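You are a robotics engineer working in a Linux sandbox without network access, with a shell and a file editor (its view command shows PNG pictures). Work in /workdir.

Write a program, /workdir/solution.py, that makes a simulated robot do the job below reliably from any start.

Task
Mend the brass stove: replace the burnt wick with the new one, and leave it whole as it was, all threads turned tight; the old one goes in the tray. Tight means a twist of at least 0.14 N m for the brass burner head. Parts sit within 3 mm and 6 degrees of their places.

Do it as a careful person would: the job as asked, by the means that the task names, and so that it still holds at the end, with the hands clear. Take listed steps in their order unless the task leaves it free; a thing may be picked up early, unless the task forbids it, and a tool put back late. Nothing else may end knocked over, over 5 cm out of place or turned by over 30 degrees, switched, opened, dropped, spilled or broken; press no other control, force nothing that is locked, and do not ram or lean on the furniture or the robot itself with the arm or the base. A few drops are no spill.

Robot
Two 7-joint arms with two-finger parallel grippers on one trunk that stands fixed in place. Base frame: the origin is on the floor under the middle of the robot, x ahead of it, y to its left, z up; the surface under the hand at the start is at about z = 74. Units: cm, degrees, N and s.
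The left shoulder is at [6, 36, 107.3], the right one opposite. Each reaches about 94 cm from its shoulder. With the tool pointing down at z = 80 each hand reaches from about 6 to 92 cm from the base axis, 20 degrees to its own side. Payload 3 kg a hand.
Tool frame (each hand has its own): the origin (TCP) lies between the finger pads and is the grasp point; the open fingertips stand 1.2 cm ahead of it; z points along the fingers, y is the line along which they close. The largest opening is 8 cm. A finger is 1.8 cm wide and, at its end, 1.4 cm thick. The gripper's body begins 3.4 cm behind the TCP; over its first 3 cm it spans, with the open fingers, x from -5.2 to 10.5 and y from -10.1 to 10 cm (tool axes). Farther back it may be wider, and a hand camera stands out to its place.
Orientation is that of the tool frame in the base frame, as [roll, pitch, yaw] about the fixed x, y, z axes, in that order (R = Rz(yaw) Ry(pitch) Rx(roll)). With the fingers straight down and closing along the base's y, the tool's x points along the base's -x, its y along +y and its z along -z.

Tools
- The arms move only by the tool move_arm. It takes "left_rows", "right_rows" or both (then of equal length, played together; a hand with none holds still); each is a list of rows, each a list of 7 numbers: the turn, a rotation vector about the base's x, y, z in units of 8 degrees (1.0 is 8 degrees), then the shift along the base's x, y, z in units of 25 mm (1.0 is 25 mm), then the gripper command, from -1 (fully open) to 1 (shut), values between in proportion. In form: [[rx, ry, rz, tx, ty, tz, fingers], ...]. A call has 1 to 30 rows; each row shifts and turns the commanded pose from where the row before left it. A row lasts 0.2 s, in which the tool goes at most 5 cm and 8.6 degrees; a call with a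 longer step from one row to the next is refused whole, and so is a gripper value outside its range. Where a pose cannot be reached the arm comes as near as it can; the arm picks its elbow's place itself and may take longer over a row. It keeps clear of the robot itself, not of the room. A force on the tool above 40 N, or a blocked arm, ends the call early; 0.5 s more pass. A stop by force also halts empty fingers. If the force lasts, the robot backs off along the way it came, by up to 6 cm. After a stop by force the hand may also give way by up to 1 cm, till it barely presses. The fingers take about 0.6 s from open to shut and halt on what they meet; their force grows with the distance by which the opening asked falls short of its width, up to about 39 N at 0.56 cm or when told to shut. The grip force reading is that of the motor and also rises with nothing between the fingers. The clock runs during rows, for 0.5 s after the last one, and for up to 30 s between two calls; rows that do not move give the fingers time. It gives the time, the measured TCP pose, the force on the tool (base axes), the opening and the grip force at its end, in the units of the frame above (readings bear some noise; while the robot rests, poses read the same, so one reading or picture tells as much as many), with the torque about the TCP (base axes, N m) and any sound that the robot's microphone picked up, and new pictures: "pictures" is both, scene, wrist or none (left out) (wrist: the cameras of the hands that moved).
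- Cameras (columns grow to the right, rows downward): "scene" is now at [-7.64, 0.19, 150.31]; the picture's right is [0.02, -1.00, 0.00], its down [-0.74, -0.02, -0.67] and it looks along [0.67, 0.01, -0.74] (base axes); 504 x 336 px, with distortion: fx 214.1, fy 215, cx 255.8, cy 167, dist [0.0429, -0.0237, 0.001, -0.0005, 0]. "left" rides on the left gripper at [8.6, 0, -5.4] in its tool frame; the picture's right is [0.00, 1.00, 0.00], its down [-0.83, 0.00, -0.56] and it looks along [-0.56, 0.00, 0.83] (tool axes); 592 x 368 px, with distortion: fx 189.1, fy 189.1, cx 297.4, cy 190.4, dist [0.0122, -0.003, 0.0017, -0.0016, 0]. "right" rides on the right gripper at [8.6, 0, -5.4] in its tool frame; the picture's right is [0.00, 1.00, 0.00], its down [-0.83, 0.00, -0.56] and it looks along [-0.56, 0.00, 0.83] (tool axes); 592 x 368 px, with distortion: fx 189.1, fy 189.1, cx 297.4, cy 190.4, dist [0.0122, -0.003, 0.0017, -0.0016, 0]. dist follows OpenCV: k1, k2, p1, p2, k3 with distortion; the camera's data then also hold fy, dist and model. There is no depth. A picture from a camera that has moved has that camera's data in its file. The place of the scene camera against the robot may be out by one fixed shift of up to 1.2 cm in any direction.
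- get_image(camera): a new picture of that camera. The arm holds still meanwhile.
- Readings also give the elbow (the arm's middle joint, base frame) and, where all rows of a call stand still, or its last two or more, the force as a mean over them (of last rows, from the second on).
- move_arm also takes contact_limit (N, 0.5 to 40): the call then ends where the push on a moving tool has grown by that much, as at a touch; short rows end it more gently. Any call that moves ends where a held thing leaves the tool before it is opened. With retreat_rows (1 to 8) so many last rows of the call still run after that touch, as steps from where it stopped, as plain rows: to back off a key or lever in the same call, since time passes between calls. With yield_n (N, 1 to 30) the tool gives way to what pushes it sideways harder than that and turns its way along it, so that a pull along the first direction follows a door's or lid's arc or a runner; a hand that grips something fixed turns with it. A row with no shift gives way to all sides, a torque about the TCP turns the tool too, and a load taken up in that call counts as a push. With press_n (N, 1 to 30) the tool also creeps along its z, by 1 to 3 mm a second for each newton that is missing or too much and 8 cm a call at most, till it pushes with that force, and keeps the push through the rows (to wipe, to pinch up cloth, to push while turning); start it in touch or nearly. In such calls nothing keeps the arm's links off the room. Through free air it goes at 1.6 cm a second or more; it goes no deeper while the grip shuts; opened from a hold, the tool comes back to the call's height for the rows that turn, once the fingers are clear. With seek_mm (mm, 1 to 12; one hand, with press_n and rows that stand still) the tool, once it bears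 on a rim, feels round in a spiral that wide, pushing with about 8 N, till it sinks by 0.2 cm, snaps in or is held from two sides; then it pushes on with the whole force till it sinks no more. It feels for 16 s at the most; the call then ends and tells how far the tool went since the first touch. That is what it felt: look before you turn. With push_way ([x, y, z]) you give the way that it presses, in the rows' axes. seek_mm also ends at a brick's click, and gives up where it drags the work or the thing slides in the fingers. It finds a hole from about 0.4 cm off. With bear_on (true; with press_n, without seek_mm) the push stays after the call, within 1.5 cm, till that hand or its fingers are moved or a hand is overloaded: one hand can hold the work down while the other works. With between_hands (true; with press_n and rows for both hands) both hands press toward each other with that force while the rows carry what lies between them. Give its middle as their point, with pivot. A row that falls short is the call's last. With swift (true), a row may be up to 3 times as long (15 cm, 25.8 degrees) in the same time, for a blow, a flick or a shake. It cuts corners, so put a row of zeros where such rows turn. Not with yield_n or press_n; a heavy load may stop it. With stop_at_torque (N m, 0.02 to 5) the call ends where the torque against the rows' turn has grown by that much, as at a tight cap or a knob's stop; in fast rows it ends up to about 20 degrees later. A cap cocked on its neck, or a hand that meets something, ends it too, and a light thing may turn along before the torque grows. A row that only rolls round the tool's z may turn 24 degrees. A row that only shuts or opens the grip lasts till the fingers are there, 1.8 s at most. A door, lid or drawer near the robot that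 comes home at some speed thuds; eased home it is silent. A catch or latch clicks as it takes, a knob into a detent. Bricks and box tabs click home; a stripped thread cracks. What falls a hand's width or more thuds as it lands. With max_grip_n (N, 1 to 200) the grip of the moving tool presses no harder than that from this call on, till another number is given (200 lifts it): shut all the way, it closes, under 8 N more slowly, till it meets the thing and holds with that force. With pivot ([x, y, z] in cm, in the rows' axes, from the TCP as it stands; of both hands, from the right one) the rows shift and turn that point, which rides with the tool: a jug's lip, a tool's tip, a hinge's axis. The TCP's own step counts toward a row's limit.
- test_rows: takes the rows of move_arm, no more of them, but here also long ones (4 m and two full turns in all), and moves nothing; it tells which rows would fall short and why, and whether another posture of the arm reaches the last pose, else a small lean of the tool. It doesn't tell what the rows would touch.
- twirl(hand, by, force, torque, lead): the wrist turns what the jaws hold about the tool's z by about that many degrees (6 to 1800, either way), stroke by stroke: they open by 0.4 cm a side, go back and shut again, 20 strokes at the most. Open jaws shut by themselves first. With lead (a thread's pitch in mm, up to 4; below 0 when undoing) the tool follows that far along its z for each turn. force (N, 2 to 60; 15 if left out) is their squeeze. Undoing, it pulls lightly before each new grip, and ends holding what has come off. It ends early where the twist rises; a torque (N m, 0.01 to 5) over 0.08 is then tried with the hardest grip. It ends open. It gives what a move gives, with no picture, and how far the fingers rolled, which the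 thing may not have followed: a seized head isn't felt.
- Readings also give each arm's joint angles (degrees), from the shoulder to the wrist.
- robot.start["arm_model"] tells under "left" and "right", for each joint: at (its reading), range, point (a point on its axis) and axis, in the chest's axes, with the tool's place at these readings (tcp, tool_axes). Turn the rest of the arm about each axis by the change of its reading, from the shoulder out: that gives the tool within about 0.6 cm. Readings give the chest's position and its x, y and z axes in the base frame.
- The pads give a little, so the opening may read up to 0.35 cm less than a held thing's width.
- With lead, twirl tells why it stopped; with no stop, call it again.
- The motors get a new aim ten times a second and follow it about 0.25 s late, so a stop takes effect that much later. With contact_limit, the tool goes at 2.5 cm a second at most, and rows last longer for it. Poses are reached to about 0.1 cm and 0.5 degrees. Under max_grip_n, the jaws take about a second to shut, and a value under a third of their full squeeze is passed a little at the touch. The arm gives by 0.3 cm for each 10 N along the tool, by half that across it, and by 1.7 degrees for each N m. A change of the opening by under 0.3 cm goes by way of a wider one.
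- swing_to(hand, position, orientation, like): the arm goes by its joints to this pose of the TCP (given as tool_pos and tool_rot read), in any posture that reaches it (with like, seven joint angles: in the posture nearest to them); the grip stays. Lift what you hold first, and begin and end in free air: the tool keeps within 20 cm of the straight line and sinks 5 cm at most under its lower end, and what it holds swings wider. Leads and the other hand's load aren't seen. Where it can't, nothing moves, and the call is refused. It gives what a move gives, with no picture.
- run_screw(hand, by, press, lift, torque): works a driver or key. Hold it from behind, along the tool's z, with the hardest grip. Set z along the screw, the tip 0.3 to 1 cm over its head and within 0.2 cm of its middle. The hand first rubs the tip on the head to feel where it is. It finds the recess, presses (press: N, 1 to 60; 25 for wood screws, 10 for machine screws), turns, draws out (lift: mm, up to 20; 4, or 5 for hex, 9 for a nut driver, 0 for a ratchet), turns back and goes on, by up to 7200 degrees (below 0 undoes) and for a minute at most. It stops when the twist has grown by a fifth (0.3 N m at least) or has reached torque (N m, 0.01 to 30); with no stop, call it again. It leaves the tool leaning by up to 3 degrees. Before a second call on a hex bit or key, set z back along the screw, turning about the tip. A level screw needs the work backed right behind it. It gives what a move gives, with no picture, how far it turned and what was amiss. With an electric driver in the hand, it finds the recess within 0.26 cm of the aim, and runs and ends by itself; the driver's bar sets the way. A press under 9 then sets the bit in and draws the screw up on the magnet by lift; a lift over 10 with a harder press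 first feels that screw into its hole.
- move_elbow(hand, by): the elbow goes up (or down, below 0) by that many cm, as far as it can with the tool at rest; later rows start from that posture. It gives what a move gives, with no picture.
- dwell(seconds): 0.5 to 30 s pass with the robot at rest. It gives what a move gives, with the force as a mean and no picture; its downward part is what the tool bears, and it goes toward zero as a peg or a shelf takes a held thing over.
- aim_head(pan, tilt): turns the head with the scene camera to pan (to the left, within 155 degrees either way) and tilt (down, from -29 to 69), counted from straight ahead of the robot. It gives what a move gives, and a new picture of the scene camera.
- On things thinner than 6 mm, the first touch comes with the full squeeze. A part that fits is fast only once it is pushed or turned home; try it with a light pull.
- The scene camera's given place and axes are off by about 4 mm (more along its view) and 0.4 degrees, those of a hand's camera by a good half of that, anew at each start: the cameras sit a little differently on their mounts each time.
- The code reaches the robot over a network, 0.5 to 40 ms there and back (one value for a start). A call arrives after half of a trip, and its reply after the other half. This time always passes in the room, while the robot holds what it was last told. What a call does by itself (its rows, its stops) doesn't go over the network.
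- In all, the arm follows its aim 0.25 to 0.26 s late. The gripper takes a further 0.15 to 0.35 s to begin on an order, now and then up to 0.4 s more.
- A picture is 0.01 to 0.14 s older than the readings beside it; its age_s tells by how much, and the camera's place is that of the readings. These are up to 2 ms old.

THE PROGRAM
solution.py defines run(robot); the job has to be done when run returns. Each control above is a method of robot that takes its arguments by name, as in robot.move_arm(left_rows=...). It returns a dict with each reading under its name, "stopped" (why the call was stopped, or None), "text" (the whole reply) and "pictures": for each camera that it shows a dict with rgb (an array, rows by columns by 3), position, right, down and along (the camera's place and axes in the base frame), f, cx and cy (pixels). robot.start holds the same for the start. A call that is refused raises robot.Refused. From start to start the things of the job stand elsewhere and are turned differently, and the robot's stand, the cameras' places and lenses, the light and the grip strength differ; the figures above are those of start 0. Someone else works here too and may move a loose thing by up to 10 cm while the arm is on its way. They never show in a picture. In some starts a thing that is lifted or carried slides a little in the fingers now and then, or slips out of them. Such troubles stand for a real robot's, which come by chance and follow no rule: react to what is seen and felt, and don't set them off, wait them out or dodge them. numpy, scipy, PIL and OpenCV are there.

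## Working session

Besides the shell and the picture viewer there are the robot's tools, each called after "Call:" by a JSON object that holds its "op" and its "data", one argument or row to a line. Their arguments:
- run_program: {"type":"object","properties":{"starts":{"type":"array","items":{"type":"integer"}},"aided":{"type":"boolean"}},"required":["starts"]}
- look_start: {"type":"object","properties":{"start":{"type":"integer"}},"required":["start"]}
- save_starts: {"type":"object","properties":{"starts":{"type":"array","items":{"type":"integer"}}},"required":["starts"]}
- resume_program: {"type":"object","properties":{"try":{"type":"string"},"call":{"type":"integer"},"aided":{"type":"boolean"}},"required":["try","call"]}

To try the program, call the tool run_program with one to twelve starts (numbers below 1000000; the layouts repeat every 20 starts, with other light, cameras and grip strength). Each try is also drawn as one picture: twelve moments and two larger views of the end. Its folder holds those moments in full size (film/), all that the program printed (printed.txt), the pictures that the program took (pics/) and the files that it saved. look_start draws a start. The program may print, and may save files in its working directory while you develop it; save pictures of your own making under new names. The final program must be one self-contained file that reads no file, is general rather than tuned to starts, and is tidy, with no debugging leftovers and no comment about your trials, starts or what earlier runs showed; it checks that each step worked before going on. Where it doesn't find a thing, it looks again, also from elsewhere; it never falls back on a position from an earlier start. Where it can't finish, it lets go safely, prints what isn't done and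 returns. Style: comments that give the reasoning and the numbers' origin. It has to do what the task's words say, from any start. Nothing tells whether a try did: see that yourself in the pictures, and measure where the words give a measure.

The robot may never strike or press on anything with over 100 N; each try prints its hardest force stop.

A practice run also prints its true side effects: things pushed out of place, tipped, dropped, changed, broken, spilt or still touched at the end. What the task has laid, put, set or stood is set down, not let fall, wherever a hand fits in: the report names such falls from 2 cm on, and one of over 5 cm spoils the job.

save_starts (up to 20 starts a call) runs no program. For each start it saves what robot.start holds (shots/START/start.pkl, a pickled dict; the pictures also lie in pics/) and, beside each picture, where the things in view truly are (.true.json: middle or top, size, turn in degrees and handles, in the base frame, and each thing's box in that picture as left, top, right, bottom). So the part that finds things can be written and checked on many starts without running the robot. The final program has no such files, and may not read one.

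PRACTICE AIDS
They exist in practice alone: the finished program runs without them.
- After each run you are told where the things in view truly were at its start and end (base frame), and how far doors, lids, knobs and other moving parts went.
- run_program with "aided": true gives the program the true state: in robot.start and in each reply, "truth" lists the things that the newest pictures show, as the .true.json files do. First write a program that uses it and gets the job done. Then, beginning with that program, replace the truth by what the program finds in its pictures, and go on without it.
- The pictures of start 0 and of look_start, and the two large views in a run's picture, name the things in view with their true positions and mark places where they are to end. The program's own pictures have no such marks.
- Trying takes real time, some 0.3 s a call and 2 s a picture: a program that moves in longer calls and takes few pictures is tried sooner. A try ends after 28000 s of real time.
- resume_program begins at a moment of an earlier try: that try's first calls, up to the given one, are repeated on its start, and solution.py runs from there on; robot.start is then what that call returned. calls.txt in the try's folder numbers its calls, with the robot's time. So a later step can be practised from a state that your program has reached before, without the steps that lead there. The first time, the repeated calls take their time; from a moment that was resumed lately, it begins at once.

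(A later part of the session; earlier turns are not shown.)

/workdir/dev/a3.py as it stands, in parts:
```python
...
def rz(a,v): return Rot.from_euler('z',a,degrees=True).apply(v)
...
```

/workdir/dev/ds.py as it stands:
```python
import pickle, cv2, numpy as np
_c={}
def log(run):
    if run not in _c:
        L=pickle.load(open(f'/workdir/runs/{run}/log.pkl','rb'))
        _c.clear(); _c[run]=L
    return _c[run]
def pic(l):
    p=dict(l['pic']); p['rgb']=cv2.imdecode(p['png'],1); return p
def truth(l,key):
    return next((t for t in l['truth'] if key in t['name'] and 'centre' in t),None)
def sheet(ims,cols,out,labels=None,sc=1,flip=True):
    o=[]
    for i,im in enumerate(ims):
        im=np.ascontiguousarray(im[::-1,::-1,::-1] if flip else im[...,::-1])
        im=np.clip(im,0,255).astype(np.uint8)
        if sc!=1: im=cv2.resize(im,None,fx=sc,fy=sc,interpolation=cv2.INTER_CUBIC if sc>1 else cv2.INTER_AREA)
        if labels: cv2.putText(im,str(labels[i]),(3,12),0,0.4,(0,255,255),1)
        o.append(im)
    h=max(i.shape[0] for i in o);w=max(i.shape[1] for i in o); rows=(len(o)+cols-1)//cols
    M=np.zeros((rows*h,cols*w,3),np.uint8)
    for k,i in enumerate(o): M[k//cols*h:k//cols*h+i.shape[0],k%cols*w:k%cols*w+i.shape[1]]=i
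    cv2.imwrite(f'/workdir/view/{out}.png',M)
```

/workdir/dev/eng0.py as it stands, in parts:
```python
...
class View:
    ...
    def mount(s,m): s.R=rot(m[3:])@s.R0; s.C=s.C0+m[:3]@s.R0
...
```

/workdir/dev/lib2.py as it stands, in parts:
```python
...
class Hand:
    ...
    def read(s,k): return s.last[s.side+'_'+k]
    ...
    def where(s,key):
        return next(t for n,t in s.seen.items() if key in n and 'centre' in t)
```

```bash
cd /workdir && tail -n 30 dev/e2.py dev/e3.py dev/e4.py dev/e5.py; cut -c1-200 runs/007_start0/printed.txt | grep -v '^ *\*' | head -90
```

```text
==> dev/e2.py <==
        if any(k in n for k in names): print('      *',n,v.get('centre'),v.get('size'),v.get('yaw'),v.get('tilt'),v.get('foot_top_z'))
def run(robot):
    R=Arm(robot,'right')
    S=np.array([60.5,-12,0])
    D=down()
    R.go(S+[0,0,100],D,g=1,pictures='wrist',still=4); R.show('closed')
    R.go(S+[2.2,0,95],D,g=gcmd(1.6),pictures='wrist',still=3); R.show('over')
    R.go(S+[2.2,0,91.3],D,contact_limit=5,pictures='wrist'); R.show('down')
    R.grip(1,pictures='wrist'); R.show('grip');tr(R,'rest')
    R.by([0,0,1],step=0.3,pictures='wrist'); R.show('lift');tr(R,'rest','tank')
    R.by([0,0,3],step=0.5,pictures='wrist'); R.show('lift');tr(R,'rest','tank')
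    R.by([0,0,10],step=2,pictures='wrist'); R.show('lift');tr(R,'rest','tank')
    R.last=robot.dwell(seconds=2); R.show('weight')
    R.go([62,-48,105],D,pictures='wrist'); R.show('side');tr(R,'rest')
    R.go([62,-48,89],D)
    R.go([62,-48,87],D,step=0.2,contact_limit=3,pictures='wrist'); R.show('set');tr(R,'rest')
    R.grip(gcmd(2),pictures='wrist'); R.show('open');tr(R,'rest')
    R.by([0,0,10]); 
    R.go(S+[0,0,97],D,g=gcmd(5.5),pictures='wrist'); R.show('over cap');tr(R,'cap','rest')
    R.go(S+[0,0,88.9],D,contact_limit=5,pictures='wrist'); R.show('down')
    R.grip(1,max_grip_n=15,pictures='wrist'); R.show('grip');tr(R,'cap')
    R.by([0,0,1],step=0.3,pictures='wrist'); R.show('lift');tr(R,'cap')
    R.by([0,0,5],step=0.5,pictures='wrist'); R.show('lift');tr(R,'')
    R.go([66,-26,92],D)
    R.go([66,-26,79],D)
    R.go([66,-26,77],D,step=0.2,contact_limit=3,pictures='wrist'); R.show('set');tr(R,'cap')
    R.grip(gcmd(5.5)); R.by([0,0,17],pictures='wrist'); tr(R,'cap')
    R.go(S+[0,0,95],D,g=-1,pictures='wrist'); R.show('over');tr(R,'cap','inner')
    R.go([52,-12,93],down(0,35),pictures='wrist'); R.show('side')
    R.go(S+[0,0,97],D)

==> dev/e3.py <==
def run(robot):
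    R=Arm(robot,'right')
    S=np.array([60.5,-12,0])
    D=down()
    R.show('start')
    p=R.pos.copy()
    for d in ([0,0,5],[3,0,0],[0,0,0],[0,-20,0],[0,0,0],[0,0,-10],[0,0,0],[0,0,10],[-3,20,0],[0,0,-5],[0,0,0],[0.05,0,0],[0.05,0,0],[-0.1,0,0]):
        n=max(1,int(np.linalg.norm(d)/3)+1); p=p+d
        R.rows([[0,0,0]+list(np.array(d)/n/2.5)+[-1]]*n); print(d,R.pos-p,R.last['right_tool_rot'])
    R.go(S+[0,0,92],D,g=gcmd(3.4),still=2)
    R.go(S+[0,0,88.6],D,contact_limit=5,pictures='wrist'); R.show('down')
    R.grip(1,max_grip_n=15,pictures='wrist'); R.show('grip');tr(R,'inner')
    R.by([0,0,5],step=0.5,pictures='wrist'); R.show('lift');tr(R,'inner')
    R.go([60,-26,92],D)
    R.go([60,-26,78.5],D)
    R.go([60,-26,77],D,step=0.2,contact_limit=3,pictures='wrist'); R.show('set');tr(R,'inner')
    R.grip(gcmd(3.4)); R.by([0,0,17]); 
    R.go([52,-12,92],down(0,25),g=-1,pictures='wrist'); R.show('side')
    R.go(S+[0,0,92],D,g=gcmd(6),pictures='wrist'); R.show('over')
    R.go(S+[0,0,86.7],D,contact_limit=5,pictures='wrist'); R.show('down')
    R.grip(1,max_grip_n=200,pictures='wrist'); R.show('grip');tr(R,'burner','tank')
    for k in range(8):
        R.rows([[0,0,0.5,0,0,0,1]]*2+[[0,0,0,0,0,0,1]]*3,pictures='wrist' if k%2 else 'none'); R.show('turn');tr(R,'burner','tank')

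==> dev/e4.py <==
def run(robot):
    R=Arm(robot,'right'); R.g=1
    S=np.array([60.5,-12,0])
    R.rows([[0,0,0,0,0,0,1]]*5,press_n=18,pictures='wrist'); R.show('press')
    for k in range(8):
        R.rows([[0,0,0.4,0,0,0,1]]*(2 if k>3 else 1)+[[0,0,0,0,0,0,1]]*2,press_n=18,pictures='wrist' if k%2 else 'none'); R.show('turn');tr(R,'burner','tank')
    R.rows([[0,0,0,0,0,0,gcmd(5.2)]]*3); R.show('open')
    for k in range(4):
        R.last=robot.twirl(hand='right',by=-360,force=15,lead=-1.5); R.show('twirl'); R.last=robot.dwell(seconds=0.5); g=robot.get_image(camera='right'); R.last.update(truth=g['truth']); tr(R,'burner','tank')

==> dev/e5.py <==
def run(robot):
    R=Arm(robot,'right'); R.g=1
    L=Arm(robot,'left'); L.g=-1
    S=np.array([60.5,-12,0]); D=down()
    R.by([0,0,3],step=0.5,pictures='wrist'); R.show('up'); tr(R,'burner')
    R.go(S+[0,0,95],down(-110+0)); R.go(S+[0,0,95],down(-50)); R.go(S+[0,0,95],D,pictures='wrist'); R.show(); tr(R,'burner')
    L.last=R.last
    L.go([60,10,100],down(-90,50)); L.show('L')
    L.go([60.5,1,99],down(-90,50),pictures='wrist'); L.show('L')
    L.go([60,20,110],down(0,0)); L.show('L')
    R.last=L.last
    R.go([53,-27,92],D); 
    R.go([50,-27,84],D,pictures='wrist'); R.show('peg')
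    R.go([53,-27,82],D,pictures='wrist'); R.show('peg')
at rest   t21 [ 62.78 -12.07  91.07] [179.8, -0.3, 180.0] F [-0.4  1.   0.4] T [-0.01  0.02  0.04] op 1.85 0.1  
grip      t22 [ 62.77 -12.06  91.07] [179.8, 0.2, 180.0] F [-0.1  1.3  0. ] T [-0.02  0.   -0.02] op 0.46 38.8  
lifted    t25 [ 62.8  -12.16 104.79] [179.9, -0.2, 180.0] F [ 0.   0.  -2.2] T [-0.03 -0.01  0.02] op 0.46 39.2  
put rest  t34 [ 62.68 -60.01  87.49] [-180.0, 0.0, -179.9] F [ 0.4 -0.4 -1.8] T [-0.01 -0.05  0.03] op 0.46 39.3 stopped in row 10 (right hand): the force on the tool changed by as much as was asked; 
      dz -0.11
at outer  t43 [ 60.42 -12.06  88.45] [-180.0, 0.0, -179.9] F [-0.8 -0.2  0.4] T [ 0.03  0.01 -0.02] op 5.19 0.0  
grip      t44 [ 60.43 -12.05  88.46] [-180.0, 0.0, -179.9] F [ 0.  -0.2 -0.3] T [-0.02 -0.02 -0.01] op 3.71 19.0  
lifted    t47 [ 60.57 -11.96  96.94] [180.0, -0.1, 180.0] F [-0.6 -0.3 -1. ] T [ 0.01  0.01 -0.01] op 3.63 17.3  
put outer t54 [ 68.51 -42.05  77.31] [-180.0, 0.0, -179.9] F [-0.2 -0.2  0.6] T [0.   0.01 0.03] op 3.63 17.1 stopped in row 6 (right hand): the force on the tool changed by as much as was asked; the 
      dz 1.21
at inner  t63 [ 60.43 -11.99  88.32] [-179.9, -0.2, -179.9] F [ 0.  -0.4 -0.4] T [-0.01  0.02  0.01] op 3.58 0.1  
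grip      t64 [ 60.43 -11.99  88.31] [-179.9, -0.2, -179.9] F [-0.8  0.1  0. ] T [0.   0.03 0.01] op 2.21 18.7  
lifted    t67 [ 60.49 -12.04  96.92] [-180.0, -0.1, -179.9] F [0.  0.3 0.4] T [ 0.01 -0.03 -0.01] op 2.21 19.0  
put inner t75 [ 61.38 -42.99  75.9 ] [-180.0, 0.0, -179.9] F [-0.3 -0.5 -0.2] T [-0.01 -0.01  0.01] op 2.21 18.5 stopped in row 10 (right hand): the force on the tool changed by as much as was asked; 
      dz -0.10
head      t86 [ 60.52 -12.04  86.56] [180.0, 0.1, 150.1] F [0.7 0.  0.2] T [ 0.04  0.01 -0.02] op 4.33 39.0  
broke     t90 [ 60.58 -11.99  86.55] [179.9, 0.3, -170.0] F [-4.7 -1.  20.3] T [-0.08  0.01  0.02] op 4.33 38.8  
undo      t92 [ 60.52 -11.98  86.6 ] [-180.0, 0.1, -30.0] F [-1.3  1.6  9.2] T [-0.06  0.15 -0.07] op 4.33 39.1  
undo      t103 [ 60.54 -12.07  86.18] [180.0, 0.0, -30.2] F [-2.9 -2.3  9.4] T [-0.04  0.05 -0.04] op 4.32 38.4  
undo      t115 [ 60.6  -12.06  86.1 ] [180.0, 0.0, -30.2] F [0.4 0.  7. ] T [-0.02  0.15 -0.02] op 4.32 39.1  
undo      t126 [ 60.52 -12.04  86.26] [-179.9, 0.1, -30.4] F [-2.  -0.5  8.2] T [ 0.02  0.08 -0.03] op 4.32 39.4  
undo      t137 [ 60.53 -12.05  86.13] [179.8, 0.0, -30.2] F [-2.4 -2.5  8.6] T [0.01 0.07 0.05] op 4.29 38.7  
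undo      t148 [ 60.56 -12.03  86.27] [179.9, -0.1, -30.5] F [-1.4 -0.4  8.7] T [0.02 0.08 0.04] op 4.31 38.7  
undo      t159 [ 60.56 -12.02  86.11] [179.9, -0.1, -30.6] F [-2.1 -1.  10.4] T [-0.01  0.17  0.02] op 4.27 39.1  
undo      t171 [ 60.56 -12.    86.1 ] [-179.8, -0.2, -30.6] F [0.6 0.4 9.8] T [ 0.01  0.14 -0.01] op 4.27 39.3  
undo      t182 [ 60.57 -12.    86.09] [-179.9, -0.1, -30.8] F [ 0.3 -0.7  7.9] T [-0.01  0.14 -0.01] op 4.3 39.3  
pull      t183 [ 60.55 -12.02  86.09] [-179.9, -0.1, -30.8] F [-0.2 -0.1 -0.2] T [0.   0.03 0.03] op 4.3 39.3 stopped in row 2 (right hand): the force on the tool changed by as much as was asked; the 
put burne t197 [ 54.44 -42.98  75.31] [179.9, 0.1, 179.3] F [-1.1  1.2  0.4] T [0.01 0.   0.01] op 4.3 38.9 stopped in row 10 (right hand): the force on the tool changed by as much as was asked; the c
      dz 0.03
at burnt  t215 [ 60.57 -12.08  83.83] [179.9, -0.1, 180.0] F [-0.2  0.7 -0.3] T [0.02 0.01 0.  ] op 5.21 0.2  
grip      t217 [ 60.57 -12.08  83.82] [179.9, -0.1, 180.0] F [0.4 0.3 0.2] T [0.   0.04 0.  ] op 3.7 14.6  
lifted    t220 [ 60.57 -12.18  92.06] [179.8, -0.2, 180.0] F [ 0.8 -0.8 -0.6] T [-0.03  0.   -0.03] op 3.7 14.6  
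put burnt t227 [59.09 16.15 76.23] [179.9, -0.1, 180.0] F [ 0.5  0.2 -0.1] T [0.03 0.03 0.02] op 3.7 15.2 stopped in row 10 (left hand): the force on the tool changed by as much as was asked; the comm
      dz 0.03
at new wi t246 [ 48.81 -31.36  76.49] [-180.0, 0.0, -90.6] F [ 0.  -0.3 -0.2] T [0.03 0.01 0.  ] op 5.97 0.0  
grip      t248 [ 48.82 -31.36  76.5 ] [-180.0, 0.0, -90.6] F [ 0.7 -0.1 -0.5] T [ 0.    0.02 -0.02] op 3.78 15.0  
lifted    t250 [ 48.75 -31.33  85.03] [-180.0, 0.0, -90.6] F [ 0.4 -0.5  0.4] T [ 0.02  0.05 -0.02] op 3.78 14.3  
put new w t256 [ 48.46 -38.21  76.49] [-180.0, 0.0, -90.6] F [-0.1  0.3  0.1] T [0.02 0.02 0.02] op 3.78 14.5 stopped in row 10 (right hand): the force on the tool changed by as much as was asked; the
      dz -0.11
at new wi t263 [ 48.72 -37.75  75.88] [180.0, 0.0, -90.6] F [-0.2 -0.7 -0.8] T [0.04 0.   0.02] op 6.01 0.0  
grip      t266 [ 48.72 -37.75  75.89] [180.0, 0.0, -90.6] F [0.  0.3 0.3] T [-0.01  0.    0.02] op 3.68 14.3  
lifted    t269 [ 48.54 -37.73  93.01] [179.9, 0.0, -90.6] F [ 0.3 -0.2  0.1] T [0.   0.03 0.01] op 3.68 14.0  
put new w t276 [ 60.53 -11.96  86.03] [179.8, 0.1, 179.1] F [-0.1 -0.1 -0.5] T [0.   0.01 0.02] op 3.68 13.9 stopped in row 7 (right hand): the force on the tool changed by as much as was asked; the c
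      dz 2.23
at burner t284 [ 54.53 -42.99  76.09] [179.8, 0.1, 179.1] F [0.  0.5 0.4] T [ 0.02 -0.03  0.01] op 5.61 0.0  
grip      t286 [ 54.53 -42.99  76.08] [179.8, 0.1, 179.1] F [-0.1 -1.6 -0.2] T [-0.04  0.04 -0.07] op 4.29 39.4  
lifted    t289 [ 54.41 -43.11  94.91] [179.7, 0.1, 179.1] F [ 0.4  0.2 -2.5] T [ 0.01  0.02 -0.02] op 4.29 39.1  
put burne t297 [ 60.32 -12.05  86.89] [179.8, 0.2, -30.7] F [-0.7  0.1 -5.5] T [-0.02  0.05  0.01] op 4.29 39.0 stopped in row 7 (right hand): the force on the tool changed by as much as was asked; th
      dz 0.19
do up     t301 [ 60.52 -12.08  86.81] [180.0, 0.3, 149.0] F [-1.1 -4.  10.2] T [-0.12 -0.05  0.04] op 4.29 38.8  
do up     t313 [ 60.54 -11.89  85.86] [179.9, 0.4, 149.4] F [-4.3  0.6 10.2] T [-0.05  0.08 -0.04] op 4.27 38.9  
do up     t324 [ 60.63 -11.99  85.97] [179.4, 0.2, 149.3] F [-2.8 -3.  11.3] T [ 0.25  0.02 -0.02] op 4.25 39.0  
do up     t336 [ 60.67 -12.01  85.94] [180.0, 0.2, 149.5] F [-2.7 -2.  11.2] T [-0.08  0.16 -0.04] op 4.29 38.6  
do up     t348 [ 60.7  -12.06  85.9 ] [180.0, 0.3, 149.5] F [-2.1 -4.6 13.1] T [-0.07  0.16  0.04] op 4.27 39.7  
!!STOP    t360 [ 60.67 -11.99  85.81] [-179.9, 0.4, 150.9] F [ 0.7 -0.1  0.1] T [-0.04 -0.03 -0.08] op 4.27 38.9 stopped in row 15 (right hand): the torque grew by the amount asked; the commanded pose
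do up     t360 [ 60.67 -11.99  85.81] [-179.9, 0.4, 150.9] F [ 0.7 -0.1  0.1] T [-0.04 -0.03 -0.08] op 4.27 38.9 stopped in row 15 (right hand): the torque grew by the amount asked; the commanded pose
tight     t361 [ 60.69 -11.98  85.81] [-179.9, 0.5, 149.3] F [-6.6 -4.  19.1] T [-0.09  0.17  0.09] op 4.27 38.8  
tight     t362 [ 60.72 -11.95  85.8 ] [-179.9, 0.6, 147.3] F [-7.4 -4.5 20.4] T [-0.12  0.18  0.14] op 4.27 39.2  
tight     t363 [ 60.78 -11.91  85.84] [-179.9, 0.7, 145.4] F [-6.5 -2.7 19.7] T [-0.13  0.18  0.13] op 4.27 38.9  
tight     t364 [ 60.78 -11.91  85.84] [-179.9, 0.6, 143.7] F [-4.1 -1.7 19.8] T [-0.08  0.01  0.14] op 4.27 39.4  
tight     t364 [ 60.8  -11.9   85.84] [-179.9, 0.7, 141.4] F [-4.4 -2.1 18.8] T [-0.17  0.03  0.22] op 4.27 39.0  
tight     t365 [ 60.8  -11.9   85.84] [-179.8, 0.7, 139.5] F [-4.8 -1.6 19. ] T [-0.1   0.03  0.22] op 4.27 39.2  
tight     t366 [ 60.81 -11.89  85.83] [179.9, 0.6, 137.6] F [-3.3 -2.  18.9] T [-0.07  0.13  0.23] op 4.27 39.4  
tight     t367 [ 60.82 -11.88  85.83] [179.9, 0.5, 135.6] F [-4.9 -1.4 19.5] T [-0.12  0.01  0.21] op 4.27 38.3  
tight     t368 [ 60.83 -11.87  85.82] [-180.0, 0.5, 133.6] F [-3.9 -2.  19.8] T [-0.14  0.01  0.19] op 4.27 38.5  
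tight     t369 [ 60.83 -11.85  85.79] [179.9, 0.5, 131.4] F [-3.5 -1.  20.5] T [-0.14  0.05  0.35] op 4.27 38.6  
at inner  t380 [ 61.44 -43.11  75.23] [180.0, -0.2, -179.8] F [0.4 0.3 0.6] T [0.02 0.01 0.  ] op 3.57 0.1 stopped in row 1 (right hand): the force on the tool changed by as much as was asked; the com
grip      t381 [ 61.45 -43.12  75.23] [-180.0, 0.0, -179.9] F [-0.9  0.1  3.6] T [ 0.02 -0.03  0.03] op 2.21 19.1  
lifted    t385 [ 61.37 -43.04  96.97] [-180.0, -0.1, -179.9] F [-0.4 -0.7  0.2] T [ 0.   -0.01  0.01] op 2.21 19.8  
put inner t392 [ 60.81 -11.8   88.13] [-180.0, -0.1, -179.9] F [0.  0.2 0.6] T [-0.02 -0.01  0.01] op 2.21 18.8 stopped in row 10 (right hand): the force on the tool changed by as much as was asked; t
      dz -0.27
at outer  t402 [ 68.58 -42.05  76.1 ] [-180.0, -0.1, -179.9] F [ 0.4 -1.1 -0.6] T [ 0.   -0.03 -0.02] op 5.23 0.0  
grip      t403 [ 68.58 -42.05  76.1 ] [-180.0, -0.1, -179.9] F [ 0.4  0.  -0.9] T [ 0.04  0.01 -0.01] op 3.71 18.9  
lifted    t407 [ 68.59 -42.09  97.  ] [180.0, -0.2, -179.8] F [ 0.5  0.2 -0.9] T [-0.03  0.03 -0.01] op 3.71 18.3  
put outer t414 [ 60.91 -11.78  88.52] [180.0, -0.1, -179.9] F [0.  0.1 0.9] T [ 0.02 -0.02 -0.01] op 3.71 18.5 stopped in row 12 (right hand): the force on the tool changed by as much as was asked; th
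      dz 0.02
at rest   t424 [ 62.57 -60.21  87.61] [179.9, 0.1, -179.8] F [ 0.3 -0.1  0.4] T [ 0.03 -0.01  0.03] op 1.8 0.0  
grip      t425 [ 62.57 -60.21  87.61] [180.0, 0.1, -179.9] F [0.4 0.1 0.4] T [-0.03  0.   -0.06] op 0.48 39.1  
lifted    t428 [ 62.64 -60.25 105.07] [179.9, -0.3, -179.8] F [ 0.3 -0.5 -2.4] T [ 0.03 -0.01 -0.04] op 0.48 39.2  
put rest  t437 [ 63.03 -11.89  91.2 ] [-180.0, 0.0, 178.0] F [ 0.9 -0.2 -1.6] T [ 0.05 -0.05  0.02] op 0.48 39.0 stopped in row 14 (right hand): the force on the tool changed by as much as was asked; 
      dz 0.00
```

```bash
cd /workdir && python3 - <<'E'
import sys; sys.path.insert(0,'dev')
from ds import *
L=log('009_start10')
T=lambda t,k=0:[l for l in L if l['tag']==t][k]
def crop(l,cx,cy,w,h):
    im=pic(l)['rgb'][::-1,::-1][cy-h:cy+h,cx-w:cx+w][::-1,::-1]
    return 255*(im/255.)**0.7
ims=[crop(T('held outer'),295,135,60,85),crop(T('held inner'),295,135,60,85),crop(T('held burner'),295,125,60,85),crop(T('held burnt'),295,145,60,85),crop(T('over burner'),295,155,60,85),crop(T('bare',2),295,175,60,85)]
sheet(ims,3,'a',sc=4.5)
E
```

```text
(no output)
```

View /workdir/view/a.png

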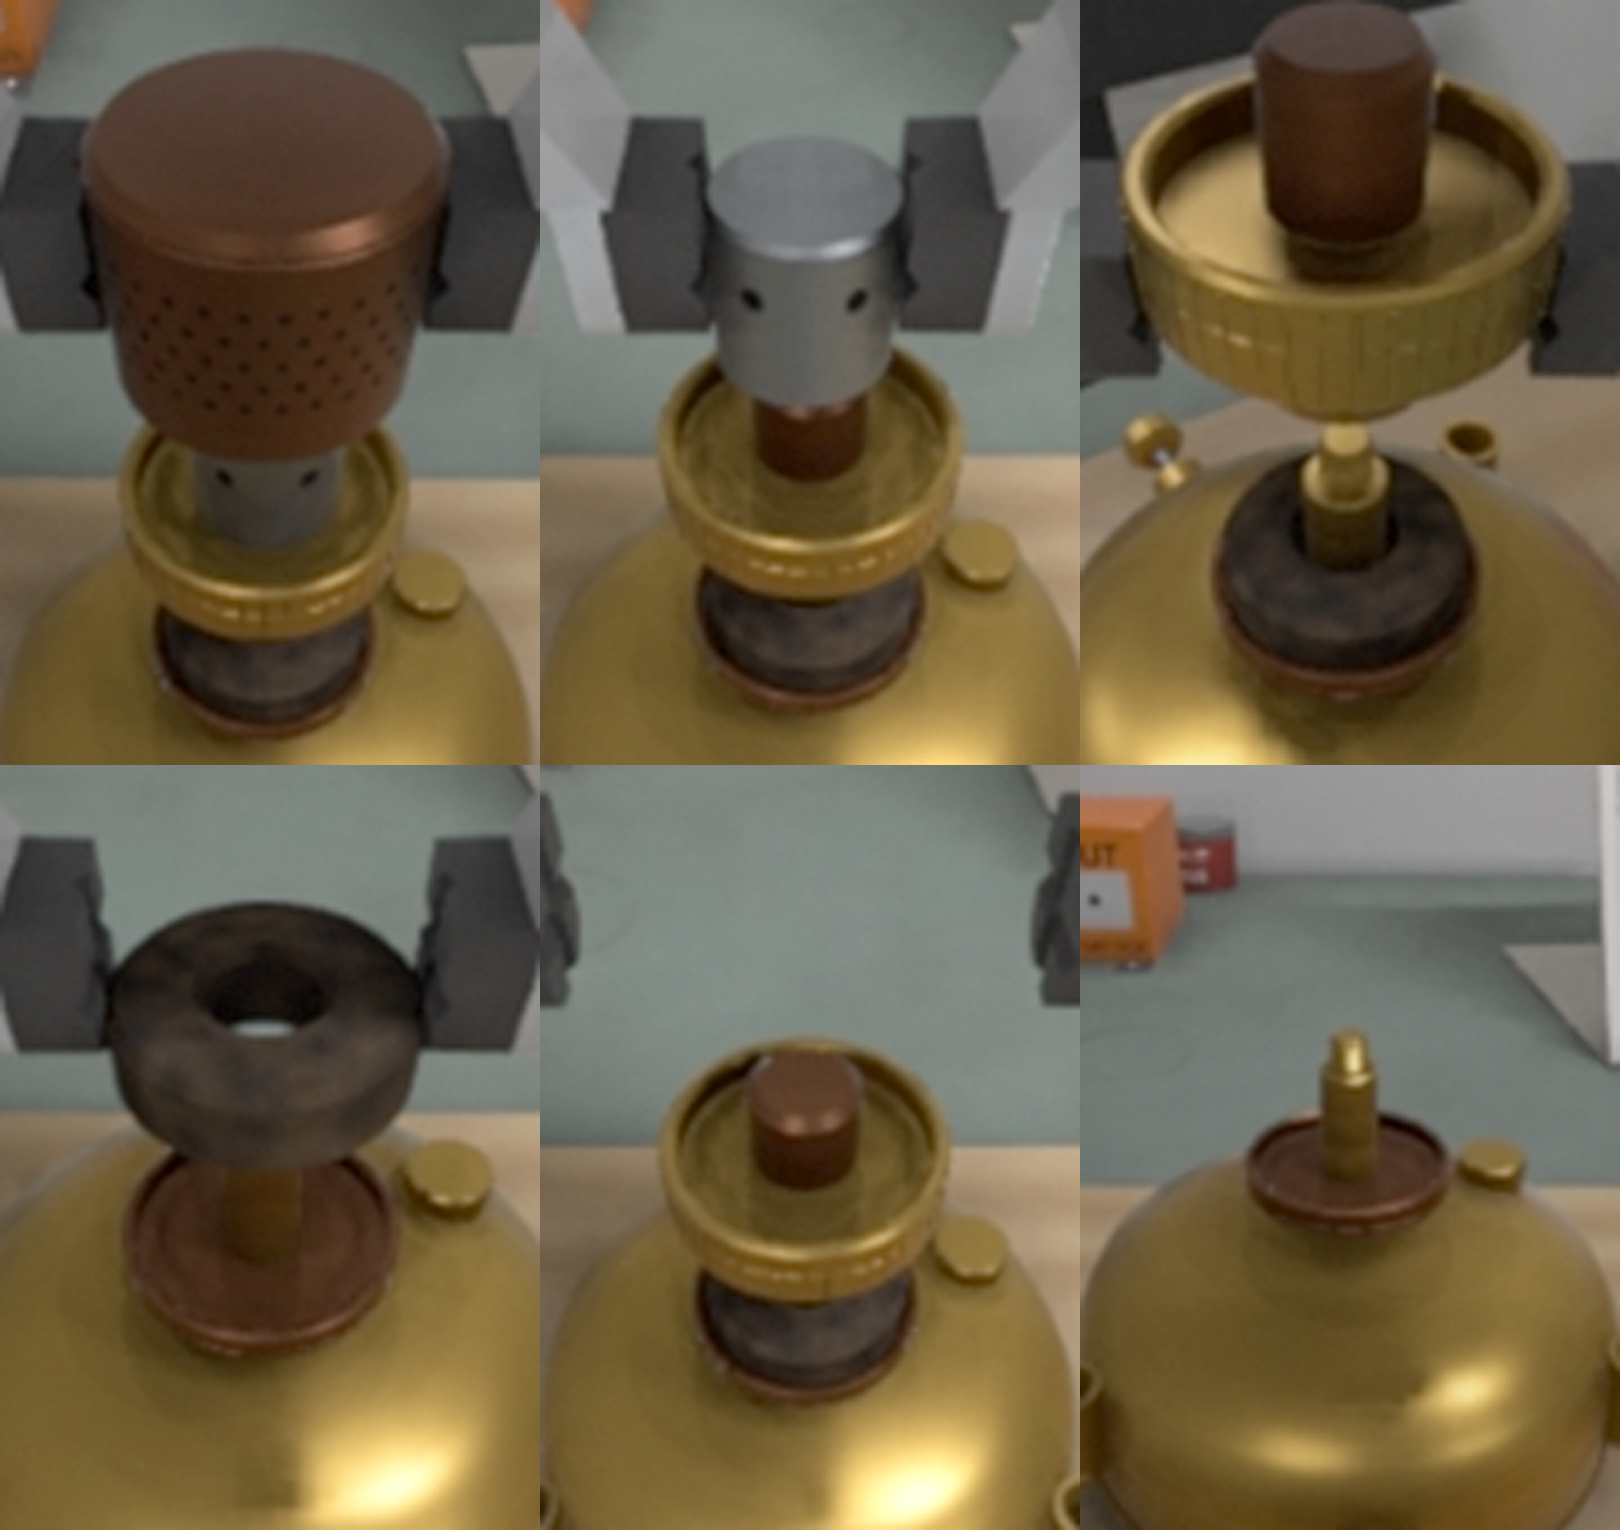

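```bash
mkdir -p /workdir/src && cd /workdir && cat > src/a_geometry.py <<'E'
import itertools

import cv2
import numpy as np
from scipy.spatial.transform import Rotation

X, Y, Z = np.eye(3)


# ---------------------------------------------------------------- geometry

def frame(at=(0, 0, 0), turn=(0, 0, 0)):
    """A 4x4 pose from a place and a rotation vector in degrees."""
    pose = np.eye(4)
    pose[:3, :3] = cv2.Rodrigues(np.radians(np.array(turn, float)))[0]
    pose[:3, 3] = at
    return pose


def inverse(pose):
    back = np.eye(4)
    back[:3, :3] = pose[:3, :3].T
    back[:3, 3] = -pose[:3, 3] @ pose[:3, :3]
    return back


def carry(pose, points):
    return np.asarray(points, float) @ pose[:3, :3].T + pose[:3, 3]


def unit(vectors):
    return vectors / (np.linalg.norm(vectors, axis=-1, keepdims=True) + 1e-12)


def wrap(angle, period=360):
    return (angle + period / 2) % period - period / 2


def heading(vector):
    return np.degrees(np.arctan2(vector[1], vector[0]))


def level(angle):
    return np.array([np.cos(np.radians(angle)), np.sin(np.radians(angle)), 0])


def tilt_of(pose):
    return np.degrees(np.arccos(np.clip(pose[2, 2], -1, 1)))


def steps(length, pitch):
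    """Evenly spaced fractions along an edge of that length."""
    count = max(1, round(length / pitch))
    return (np.arange(count) + 0.5) / count


class Solid:
    """A piece of a body. Its edges are rows of (point, tangent, normals of the two faces)."""

    def place(self, pose, edges):
        self.back = inverse(pose)
        self.edges = np.array(edges, float) @ pose[:3, :3].T
        self.edges[:, 0] += pose[:3, 3]


class Turned(Solid):
    """A solid of revolution; its (radius, height) outline runs counter-clockwise."""
    FACETS = 48
    CELL = 0.02

    def __init__(self, outline, pose=np.eye(4), pitch=0.2):
        outline = np.array(outline, float)
        runs = np.roll(outline, -1, 0) - outline
        normals = unit(runs[:, ::-1] * [1, -1])

        def spin(rz, angle):
            return np.stack(np.broadcast_arrays(rz[0] * np.cos(angle), rz[0] * np.sin(angle), rz[1]), -1)

        edges = []
        around = 2 * np.pi * np.arange(self.FACETS) / self.FACETS
        half = np.pi / self.FACETS
        for corner, run, normal, before in zip(outline, runs, normals, np.roll(normals, 1, 0)):
            if corner[0] > 0:
                a = 2 * np.pi * steps(2 * np.pi * corner[0], pitch)
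                edges.append([spin(corner, a), spin((1, 0), a + np.pi / 2), spin(before, a), spin(normal, a)])
            if abs(normal[0]) > 0.1 and corner[0] + run[0] / 2 > 0:
                edges += [[spin(corner + share * run, around), spin(unit(run), around),
                           spin(normal, around - half), spin(normal, around + half)]
                          for share in steps(np.linalg.norm(run), pitch)]
        self.place(pose, np.concatenate([np.stack(edge, 1) for edge in edges]))

        self.low = np.array([0, outline[:, 1].min() - 1])
        self.high = outline.max(0) + 1
        inside = np.zeros(np.int32((self.high - self.low) / self.CELL + 2)[::-1], np.uint8)
        cv2.fillPoly(inside, [np.int32(np.round((outline - self.low) / self.CELL))], 1)
        self.table = self.CELL * (cv2.distanceTransform(1 - inside, cv2.DIST_L2, 5)
                                  - cv2.distanceTransform(inside, cv2.DIST_L2, 5))

    def distance(self, points):
        local = carry(self.back, points)
        r, z = np.hypot(local[..., 0], local[..., 1]), local[..., 2]
        near_r, near_z = np.minimum(r, self.high[0]), np.clip(z, self.low[1], self.high[1])
        cell = self.table[np.int32((near_z - self.low[1]) / self.CELL + 0.5), np.int32(near_r / self.CELL + 0.5)]
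        return cell + np.hypot(r - near_r, z - near_z)


class Block(Solid):
    def __init__(self, low, high, pose=np.eye(4), pitch=0.3):
        self.middle, self.half = np.add(high, low) / 2, np.subtract(high, low) / 2
        edges = []
        for along, a, b in ((X, Y, Z), (Y, Z, X), (Z, X, Y)):
            for a_, b_ in itertools.product((a, -a), (b, -b)):
                edges += [[self.middle + self.half * (a_ + b_ + (2 * share - 1) * along), along, a_, b_]
                          for share in steps(2 * self.half @ along, pitch)]
        self.place(pose, edges)

    def distance(self, points):
        out = np.abs(carry(self.back, points) - self.middle) - self.half
        return np.linalg.norm(np.maximum(out, 0), axis=-1) + np.minimum(out.max(-1), 0)


class Shape:
    def __init__(self, *solids):
        self.solids = solids
        self.edges = np.concatenate([solid.edges for solid in solids])
        self.sharp = np.sum(self.edges[:, 2] * self.edges[:, 3], 1) < 0.3
        points = self.edges[:, 0]
        self.middle = (points.min(0) + points.max(0)) / 2
        self.radius = np.linalg.norm(points - self.middle, axis=1).max()

    def distance(self, points):
        return np.min([solid.distance(points) for solid in self.solids], 0)


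class Body:
    def __init__(self, shape, pose):
        self.shape, self.pose = shape, pose

    @property
    def middle(self):
        return carry(self.pose, self.shape.middle)

    def distance(self, points):
        """Signed distance to the surface; far points get that to the bounding sphere, which is less."""
        rough = np.linalg.norm(points - self.middle, axis=-1) - self.shape.radius
        near = rough < 2
        if near.any():
            rough[near] = self.shape.distance(carry(inverse(self.pose), points[near]))
        return rough
E
cat > src/c_vision.py <<'E'


# ---------------------------------------------------------------- fitting shapes to pictures

class View:
    """One picture with its camera. `mount` corrects the camera's reported pose."""

    def __init__(self, picture, mount=np.eye(4), blockers=()):
        u, _, v = np.linalg.svd(np.array([picture[k] for k in ("right", "down", "along")], float).T)
        self.reported = frame(picture["position"])
        self.reported[:3, :3] = u @ v
        self.pose = self.reported @ mount
        self.blockers = list(blockers)
        self.focal = np.array([picture["f"], picture["fy"]])
        self.centre = np.array([picture["cx"], picture["cy"]])
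        self.lens = np.array(picture["dist"], float)
        self.rgb = cv2.GaussianBlur(np.float32(picture["rgb"]), (0, 0), 0.6)
        self.size = np.array(self.rgb.shape[1::-1])
        # Edge direction at each pixel as a doubled angle, so that contrast of either sign counts.
        # It saturates at a step of about a twentieth of the brightness, well above the grain.
        gx, gy = (cv2.Sobel(self.rgb, -1, *order, scale=1 / 8) for order in ((1, 0), (0, 1)))
        xx, yy, xy = (gx * gx).sum(2), (gy * gy).sum(2), (gx * gy).sum(2)
        faint = 3 * (1.5 + 0.02 * self.rgb.mean(2)) ** 2
        self.grain = np.dstack([xx - yy, 2 * xy]) / (xx + yy + faint)[..., None]

    @property
    def eye(self):
        return self.pose[:3, 3]

    def project(self, points):
        local = carry(inverse(self.pose), points)
        depth = np.maximum(local[..., 2], 1e-3)
        x, y = np.clip(local[..., 0] / depth, -2.5, 2.5), np.clip(local[..., 1] / depth, -2.5, 2.5)
        k1, k2, p1, p2, k3 = self.lens
        r = x * x + y * y
        gain = 1 + r * (k1 + r * (k2 + r * k3))
        bent = np.stack([x * gain + 2 * p1 * x * y + p2 * (r + 2 * x * x),
                         y * gain + 2 * p2 * x * y + p1 * (r + 2 * y * y)], -1)
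        return np.where((r < 4)[..., None], bent * self.focal + self.centre, -99.0)

    def rays(self, pixels):
        flat = cv2.undistortPoints(((np.array(pixels) - self.centre) / self.focal).reshape(-1, 1, 2),
                                   np.eye(3), self.lens)[:, 0]
        return unit(np.c_[flat, np.ones(len(flat))] @ self.pose[:3, :3].T)

    def at_height(self, pixels, height):
        rays = self.rays(pixels)
        return self.eye + rays * ((height - self.eye[2]) / np.minimum(rays[:, 2:], -1e-3))

    def shows(self, pixels, margin=3):
        return np.all((pixels > margin) & (pixels < self.size - 1 - margin), -1)

    def hidden(self, points, bodies):
        """Marches from each point to the camera, by steps as long as the clear distance."""
        way = self.eye - points
        length = np.linalg.norm(way, axis=1)
        way /= length[:, None]
        hit = np.zeros(len(points), bool)
        for body in bodies:
            gone = np.full(len(points), 0.05)
            for _ in range(40):
                live = np.flatnonzero(~hit & (gone < length))
                if not len(live):
                    break
                clear = body.distance(points[live] + way[live] * gone[live, None])
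                hit[live] = clear < 0
                gone[live] += np.maximum(clear, 0.04 + 0.03 * gone[live])
        return hit


def sample(image, pixels):
    flat = np.float32(pixels).reshape(-1, pixels.shape[-2], 2)
    values = cv2.remap(image, flat, None, cv2.INTER_LINEAR)
    return values.reshape(pixels.shape[:-1] + image.shape[2:])


class Outline:
    """The contours and sharp edges of a body that one view can see."""

    def __init__(self, view, body, others=()):
        self.view = view
        edges = body.shape.edges
        sight = carry(inverse(body.pose), view.eye) - edges[:, 0]
        a, b = (np.sum(edges[:, face] * sight, 1) > 0 for face in (2, 3))
        index = np.flatnonzero((a != b) | (a & body.shape.sharp))
        index = index[view.shows(view.project(carry(body.pose, edges[index, 0])))]
        lifted = carry(body.pose, edges[index, 0] + 0.04 * unit(edges[index, 2] + edges[index, 3]))
        self.index = index[~view.hidden(lifted, [body, *others, *view.blockers])]
        self.points, self.tangents = edges[self.index, 0], edges[self.index, 1]
        self.contour = (a != b)[self.index]

    def pixels(self, pose):
        return self.view.project(carry(pose, self.points))

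    def normals(self, pose):
        along = self.view.project(carry(pose, self.points + 0.01 * self.tangents)) - self.pixels(pose)
        return unit(along[:, ::-1] * [1, -1])

    def agreement(self, pose, shifts=np.zeros((1, 3)), blur=0):
        """For each shift of the body, the summed match between its edges and the picture's."""
        if not len(self.points):
            return np.zeros(len(shifts))
        nx, ny = self.normals(pose).T
        grain = cv2.GaussianBlur(self.view.grain, (0, 0), blur) if blur else self.view.grain
        seen = sample(grain, self.view.project(carry(pose, self.points) + shifts[:, None]))
        return np.sum(seen[..., 0] * (nx * nx - ny * ny) + seen[..., 1] * 2 * nx * ny, 1)

    def measure(self, pose, spread):
        """Finds the likeliest picture edge across each point: (place, normal, weight)."""
        pixels, normals = self.pixels(pose), self.normals(pose)
        across = np.arange(-2.5 * spread - 1.5, 2.5 * spread + 1.6, 0.5)
        lines = pixels[:, None] + across[:, None] * normals[:, None]
        sideways = (normals[:, ::-1] * [1, -1])[:, None]
        colours = sum(sample(self.view.rgb, lines + k * sideways) for k in (-1, 0, 1)) / 3
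        slope = np.linalg.norm(colours[:, 2:] - colours[:, :-2], axis=2)
        left, peak, right = slope[:, :-2], slope[:, 1:-1], slope[:, 2:]
        offset = across[2:-2] + 0.25 * (right - left) / np.maximum(2 * peak - left - right, 1e-6)
        strength = peak ** 2 / (peak ** 2 + (4 + 0.08 * colours[:, 2:-2].mean(2)) ** 2)
        weight = np.where((peak >= left) & (peak > right), strength * np.exp(-0.5 * (offset / spread) ** 2), 0)
        best = np.arange(len(pixels)), weight.argmax(1)
        found = pixels + normals * np.where(weight[best] > 0, offset[best], 0)[:, None]
        return found, normals, weight[best] * np.where(self.contour, 1, 0.4)


def solve(misses, priors, values):
    """One Gauss-Newton step on weighted misses (pixels), each value tied loosely to zero."""
    now = misses(values)
    slopes = np.stack([(misses(values + 0.01 * step) - now) / 0.01 for step in np.eye(len(values))], 1)
    tie = 1 / np.square(priors)
    return values - np.linalg.solve(slopes.T @ slopes + np.diag(tie), slopes.T @ now + tie * values)


def fit(body, views, freedom, others=(), spreads=(3, 3, 2, 2, 1.4, 1, 1, 0.8), axes=np.eye(4), mount=None):
    """Moves the body until its outline lies on the pictures' edges; returns the share that does.

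    `freedom` tells how far it may shift (cm) and turn (degrees) along the given axes.
    With `mount`, the camera's seat on the hand is fitted too, and written into that matrix.
    """
    freedom = np.r_[freedom, np.zeros(6) if mount is None else MOUNT_PLAY]
    free = np.flatnonzero(freedom)
    about = axes.copy()
    about[:3, 3] = body.middle
    start = inverse(about) @ body.pose
    seat = None if mount is None else mount.copy()

    def apply(values):
        change = np.zeros(12)
        change[free] = values
        body.pose = about @ frame(change[:3], change[3:6]) @ start
        if mount is not None:
            mount[:] = seat @ frame(change[6:9], change[9:])
            for view in views:
                view.pose = view.reported @ mount

    def misses(values):
        apply(values)
        return np.concatenate([np.sqrt(weight) * np.sum((outline.pixels(body.pose) - found) * normals, 1)
                               for outline, (found, normals, weight) in zip(outlines, measured)])

    values = np.zeros(len(free))
    for round_, spread in enumerate(spreads):
        if round_ in (0, len(spreads) - 3):
            outlines = [o for o in (Outline(view, body, others) for view in views) if len(o.points)]
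        if not outlines:
            return 0.0
        measured = [outline.measure(body.pose, spread) for outline in outlines]
        values = solve(misses, freedom[free], values)
        apply(values)
    weights = np.concatenate([weight[o.contour] for o, (_, _, weight) in zip(outlines, measured)])
    return weights.sum() / max(len(weights), 20)


def sweep(body, views, shifts, others=(), blur=1.0):
    """Moves the body by the shift that matches the pictures best; returns the mean match there."""
    outlines = [Outline(view, body, others) for view in views]
    match = sum(outline.agreement(body.pose, shifts, blur) for outline in outlines)
    body.pose = frame(shifts[match.argmax()]) @ body.pose
    return match.max() / max(20, sum(len(outline.points) for outline in outlines))


def grid(pitch, x=0, y=0, z=0):
    """All shifts within +-x, +-y and +-z."""
    axes = [pitch * np.arange(-round(reach / pitch), round(reach / pitch) + 1) for reach in (x, y, z)]
    return np.stack(np.meshgrid(*axes), -1).reshape(-1, 3)
E
cat > dev/dims.py <<'E'
D=dict(ring_ro=6.9,ring_ri=6.0,ring_z0=12.7,ring_z1=13.1,sp_w=0.24,sp_z0=13.05,sp_z1=14.0,sp_r=7.1,hub_r=1.0,hub_z0=13.0,hub_z1=14.0,leg_r=0.25,leg_at=6.6,
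 t_r0=5.95,t_z0=0.4,t_r=5.8,t_z1=3.0,t_h=3.3,t_e=2.3,so_r=0.58,so_ri=0.4,so_z0=2.2,so_z1=4.4,so_at=6.6,
 pu_z=3.2,pu_r=0.6,pu_x1=7.0,rod=0.2,kn_r=0.7,kn_x0=8.1,kn_x1=8.85,fi_at=3.8,fi_az=-45,fi_r=0.8,fi_z0=6.2,fi_z1=6.6,
 di_r=2.2,di_ri=2.08,di_z0=6.6,di_z1=7.3,di_r0=2.1,st_r=0.6,st_z=9.2,tip_r=0.4,tip_z=9.9,
 w_r=1.9,w_ri=0.72,w_h=1.2,w_c=0.1,
 co_r=1.0,co_h=1.2,be_r=2.2,be_z0=1.2,be_z1=2.6,be_c=0.08,be_ri=1.97,be_f=2.0,tu_r=0.85,tu_z=3.6,tu_c=0.15,
 i_r=1.1,i_h=2.2,i_c=0.08,o_r=1.85,o_h=2.9,o_c=0.2)
def shapes(d):
    g=type('o',(),d)
    thirds=[frame(turn=(0,0,a)) for a in (0,120,240)]
    def rod(r,z0,z1,pose=np.eye(4),**k): return Turned([(0,z0),(r,z0),(r,z1),(0,z1)],pose,**k)
    S={}
    S['rest']=lambda:Shape(Turned([(g.ring_ri,g.ring_z0),(g.ring_ro,g.ring_z0),(g.ring_ro,g.ring_z1),(g.ring_ri,g.ring_z1)],pitch=0.4),rod(g.hub_r,g.hub_z0,g.hub_z1,pitch=0.4),
        *[Block((0,-g.sp_w,g.sp_z0),(g.sp_r,g.sp_w,g.sp_z1),t,pitch=0.4) for t in thirds],*[rod(g.leg_r,0,g.ring_z0,t@frame((g.leg_at,0,0)),pitch=0.4) for t in thirds])
    a=np.radians(np.arange(0,81,10))
    dome=np.c_[g.t_r*np.cos(a)**(2/g.t_e),g.t_z1+g.t_h*np.sin(a)**(2/g.t_e)]
    pump=frame((0,0,g.pu_z),(0,-90,0))
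    S['tank']=lambda:Shape(Turned([(0,0),(g.t_r0,0),(g.t_r0,g.t_z0),(g.t_r,g.t_z0+0.1),*dome,(0,g.t_z1+g.t_h)],pitch=0.4),
        Turned([(0,g.di_z0),(g.di_r0,g.di_z0),(g.di_r,g.di_z1),(g.di_ri,g.di_z1),(g.di_ri-0.05,6.8),(g.st_r,6.8),(g.st_r,g.st_z),(g.tip_r,g.st_z),(g.tip_r,g.tip_z),(0,g.tip_z)]),
        Turned([(0,5.5),(g.pu_r,5.5),(g.pu_r,g.pu_x1),(g.rod,g.pu_x1),(g.rod,g.kn_x0),(g.kn_r,g.kn_x0),(g.kn_r,g.kn_x1),(0,g.kn_x1)],pump),
        rod(g.fi_r,g.fi_z0,g.fi_z1,frame(g.fi_at*level(g.fi_az))),
        *[Turned([(0,g.so_z0),(g.so_r,g.so_z0),(g.so_r,g.so_z1),(g.so_ri,g.so_z1),(g.so_ri,2.4),(0,2.4)],t@frame((g.so_at,0,0))) for t in thirds])
    S['wick']=lambda:Shape(Turned([(g.w_ri,0),(g.w_r-g.w_c,0),(g.w_r,g.w_c),(g.w_r,g.w_h-g.w_c),(g.w_r-g.w_c,g.w_h),(g.w_ri,g.w_h)]))
    S['head']=lambda:Shape(Turned([(0.5,0),(g.co_r,0),(g.co_r,g.co_h),(g.be_r,g.be_z0),(g.be_r,g.be_z1-g.be_c),(g.be_r-g.be_c,g.be_z1),(g.be_ri,g.be_z1),(g.be_ri,g.be_f),(g.tu_r,g.be_f),(g.tu_r,g.tu_z-g.tu_c),(g.tu_r-g.tu_c,g.tu_z),(0,g.tu_z),(0,0.8),(0.5,0.8)]))
    def cap(r,h,c,w=0.12): return Shape(Turned([(r-w,0),(r,0),(r,h-c),(r-c,h),(0,h),(0,h-0.15),(r-w,h-0.15)]))
    S['inner']=lambda:cap(g.i_r,g.i_h,g.i_c); S['outer']=lambda:cap(g.o_r,g.o_h,g.o_c)
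    return S
MOUNT_PLAY=[0.3,0.3,0.3,0.4,0.4,0.4]
def gripper(tool,opening):
    s=[Block((-5.2,-10.1,-9),(4,10.1,-3.4),pitch=9)]
    for m in (frame(),frame(turn=(0,0,180))):
        s.append(Block((-0.95,opening/2-0.05,-1.2),(0.95,opening/2+1.5,1.25),m,pitch=9))
        s.append(Block((-1.0,0,0),(1.0,2.0,4.5),m@frame((0,opening/2+0.6,-0.5),(0,0,0))@frame(turn=(-180+35,0,0))@frame((0,-1.4,0)),pitch=9))
    return Body(Shape(*s),tool)
def draw(view,bodies,box=None,sc=4,others=(),spread=None):
    P=[]
    for b in bodies:
        o=Outline(view,b,[x for x in list(bodies)+list(others) if x is not b]); P.append((o.pixels(b.pose),o.contour))
    al=np.concatenate([p for p,_ in P])
    if box is None:
        if not len(al): return np.zeros((10,10,3))
        lo=np.maximum(al.min(0)-8,0).astype(int); hi=np.minimum(al.max(0)+8,view.size).astype(int); box=(*lo,*hi)
    x0,y0,x1,y1=box
    if sc>20: sc=sc/max(x1-x0,y1-y0)
    im=cv2.resize(np.uint8(255*(view.rgb[y0:y1,x0:x1]/255)**0.7),None,fx=sc,fy=sc,interpolation=cv2.INTER_CUBIC)
    for p,c in P:
        for q,k in zip(p,c): cv2.circle(im,tuple(np.int32(((q-[x0,y0]+0.5)*sc-0.5)*16)),16,(0,255,0) if k else (255,0,255),-1,cv2.LINE_AA,4)
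    return im
E
cat > dev/env.py <<'E'
import sys,time; sys.path.insert(0,'/workdir/dev')
from ds import *
for f in ('src/a_geometry.py','src/c_vision.py','dev/dims.py'): exec(open('/workdir/'+f).read())
np.set_printoptions(precision=3, suppress=True, linewidth=200)
def toolof(l):
    T=frame(l['pos']); T[:3,:3]=l['rot']; return T
def viewof(l,mount=np.eye(4)): return View(pic(l),mount,[gripper(toolof(l),l['opening'])])
def six(T): return np.r_[T[:3,3],Rotation.from_matrix(T[:3,:3]).as_rotvec(degrees=True)]
E
cat > /tmp/t.py <<'E'
exec(open('/workdir/dev/env.py').read())
L=log('009_start10'); S=shapes(D)
t=time.time(); rest=S['rest'](); tank=S['tank'](); print(time.time()-t,len(rest.edges),len(tank.edges))
c=truth(L[2],'burner')['centre']
R=Body(rest,frame((c[0],c[1],77.6))); T=Body(tank,frame((c[0],c[1],75.2)))
oth=[Body(S[k](),frame((c[0],c[1],z))) for k,z in (('head',84.4),('outer',86.4),('wick',82))]
V=[viewof(l) for l in L if l['tag']=='cal']
m=np.eye(4); t=time.time()
print(fit(R,V,[1,1,0,1,1,5],[T]+oth,mount=m),six(m),six(R.pose),time.time()-t)
print(fit(T,V,[1,1,0,0,0,5],[R]+oth),six(T.pose))
g=viewof([l for l in L if l['tag']=='grip rest'][0],m)
sheet([draw(v,[R,T]+oth,sc=800) for v in (V[1],V[4],V[6],g)],2,'a')
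E
python3 /tmp/t.py
```

```text
0.10033726692199707 5512 7762
0.600306855086476 [ 0.01   0.204  0.304  0.455 -0.124  0.05 ] [65.662 -7.081 77.6   -0.194 -0.322 -0.079] 0.9153585433959961
0.4010437912899529 [65.624 -7.109 75.2    0.     0.    -0.135]
```

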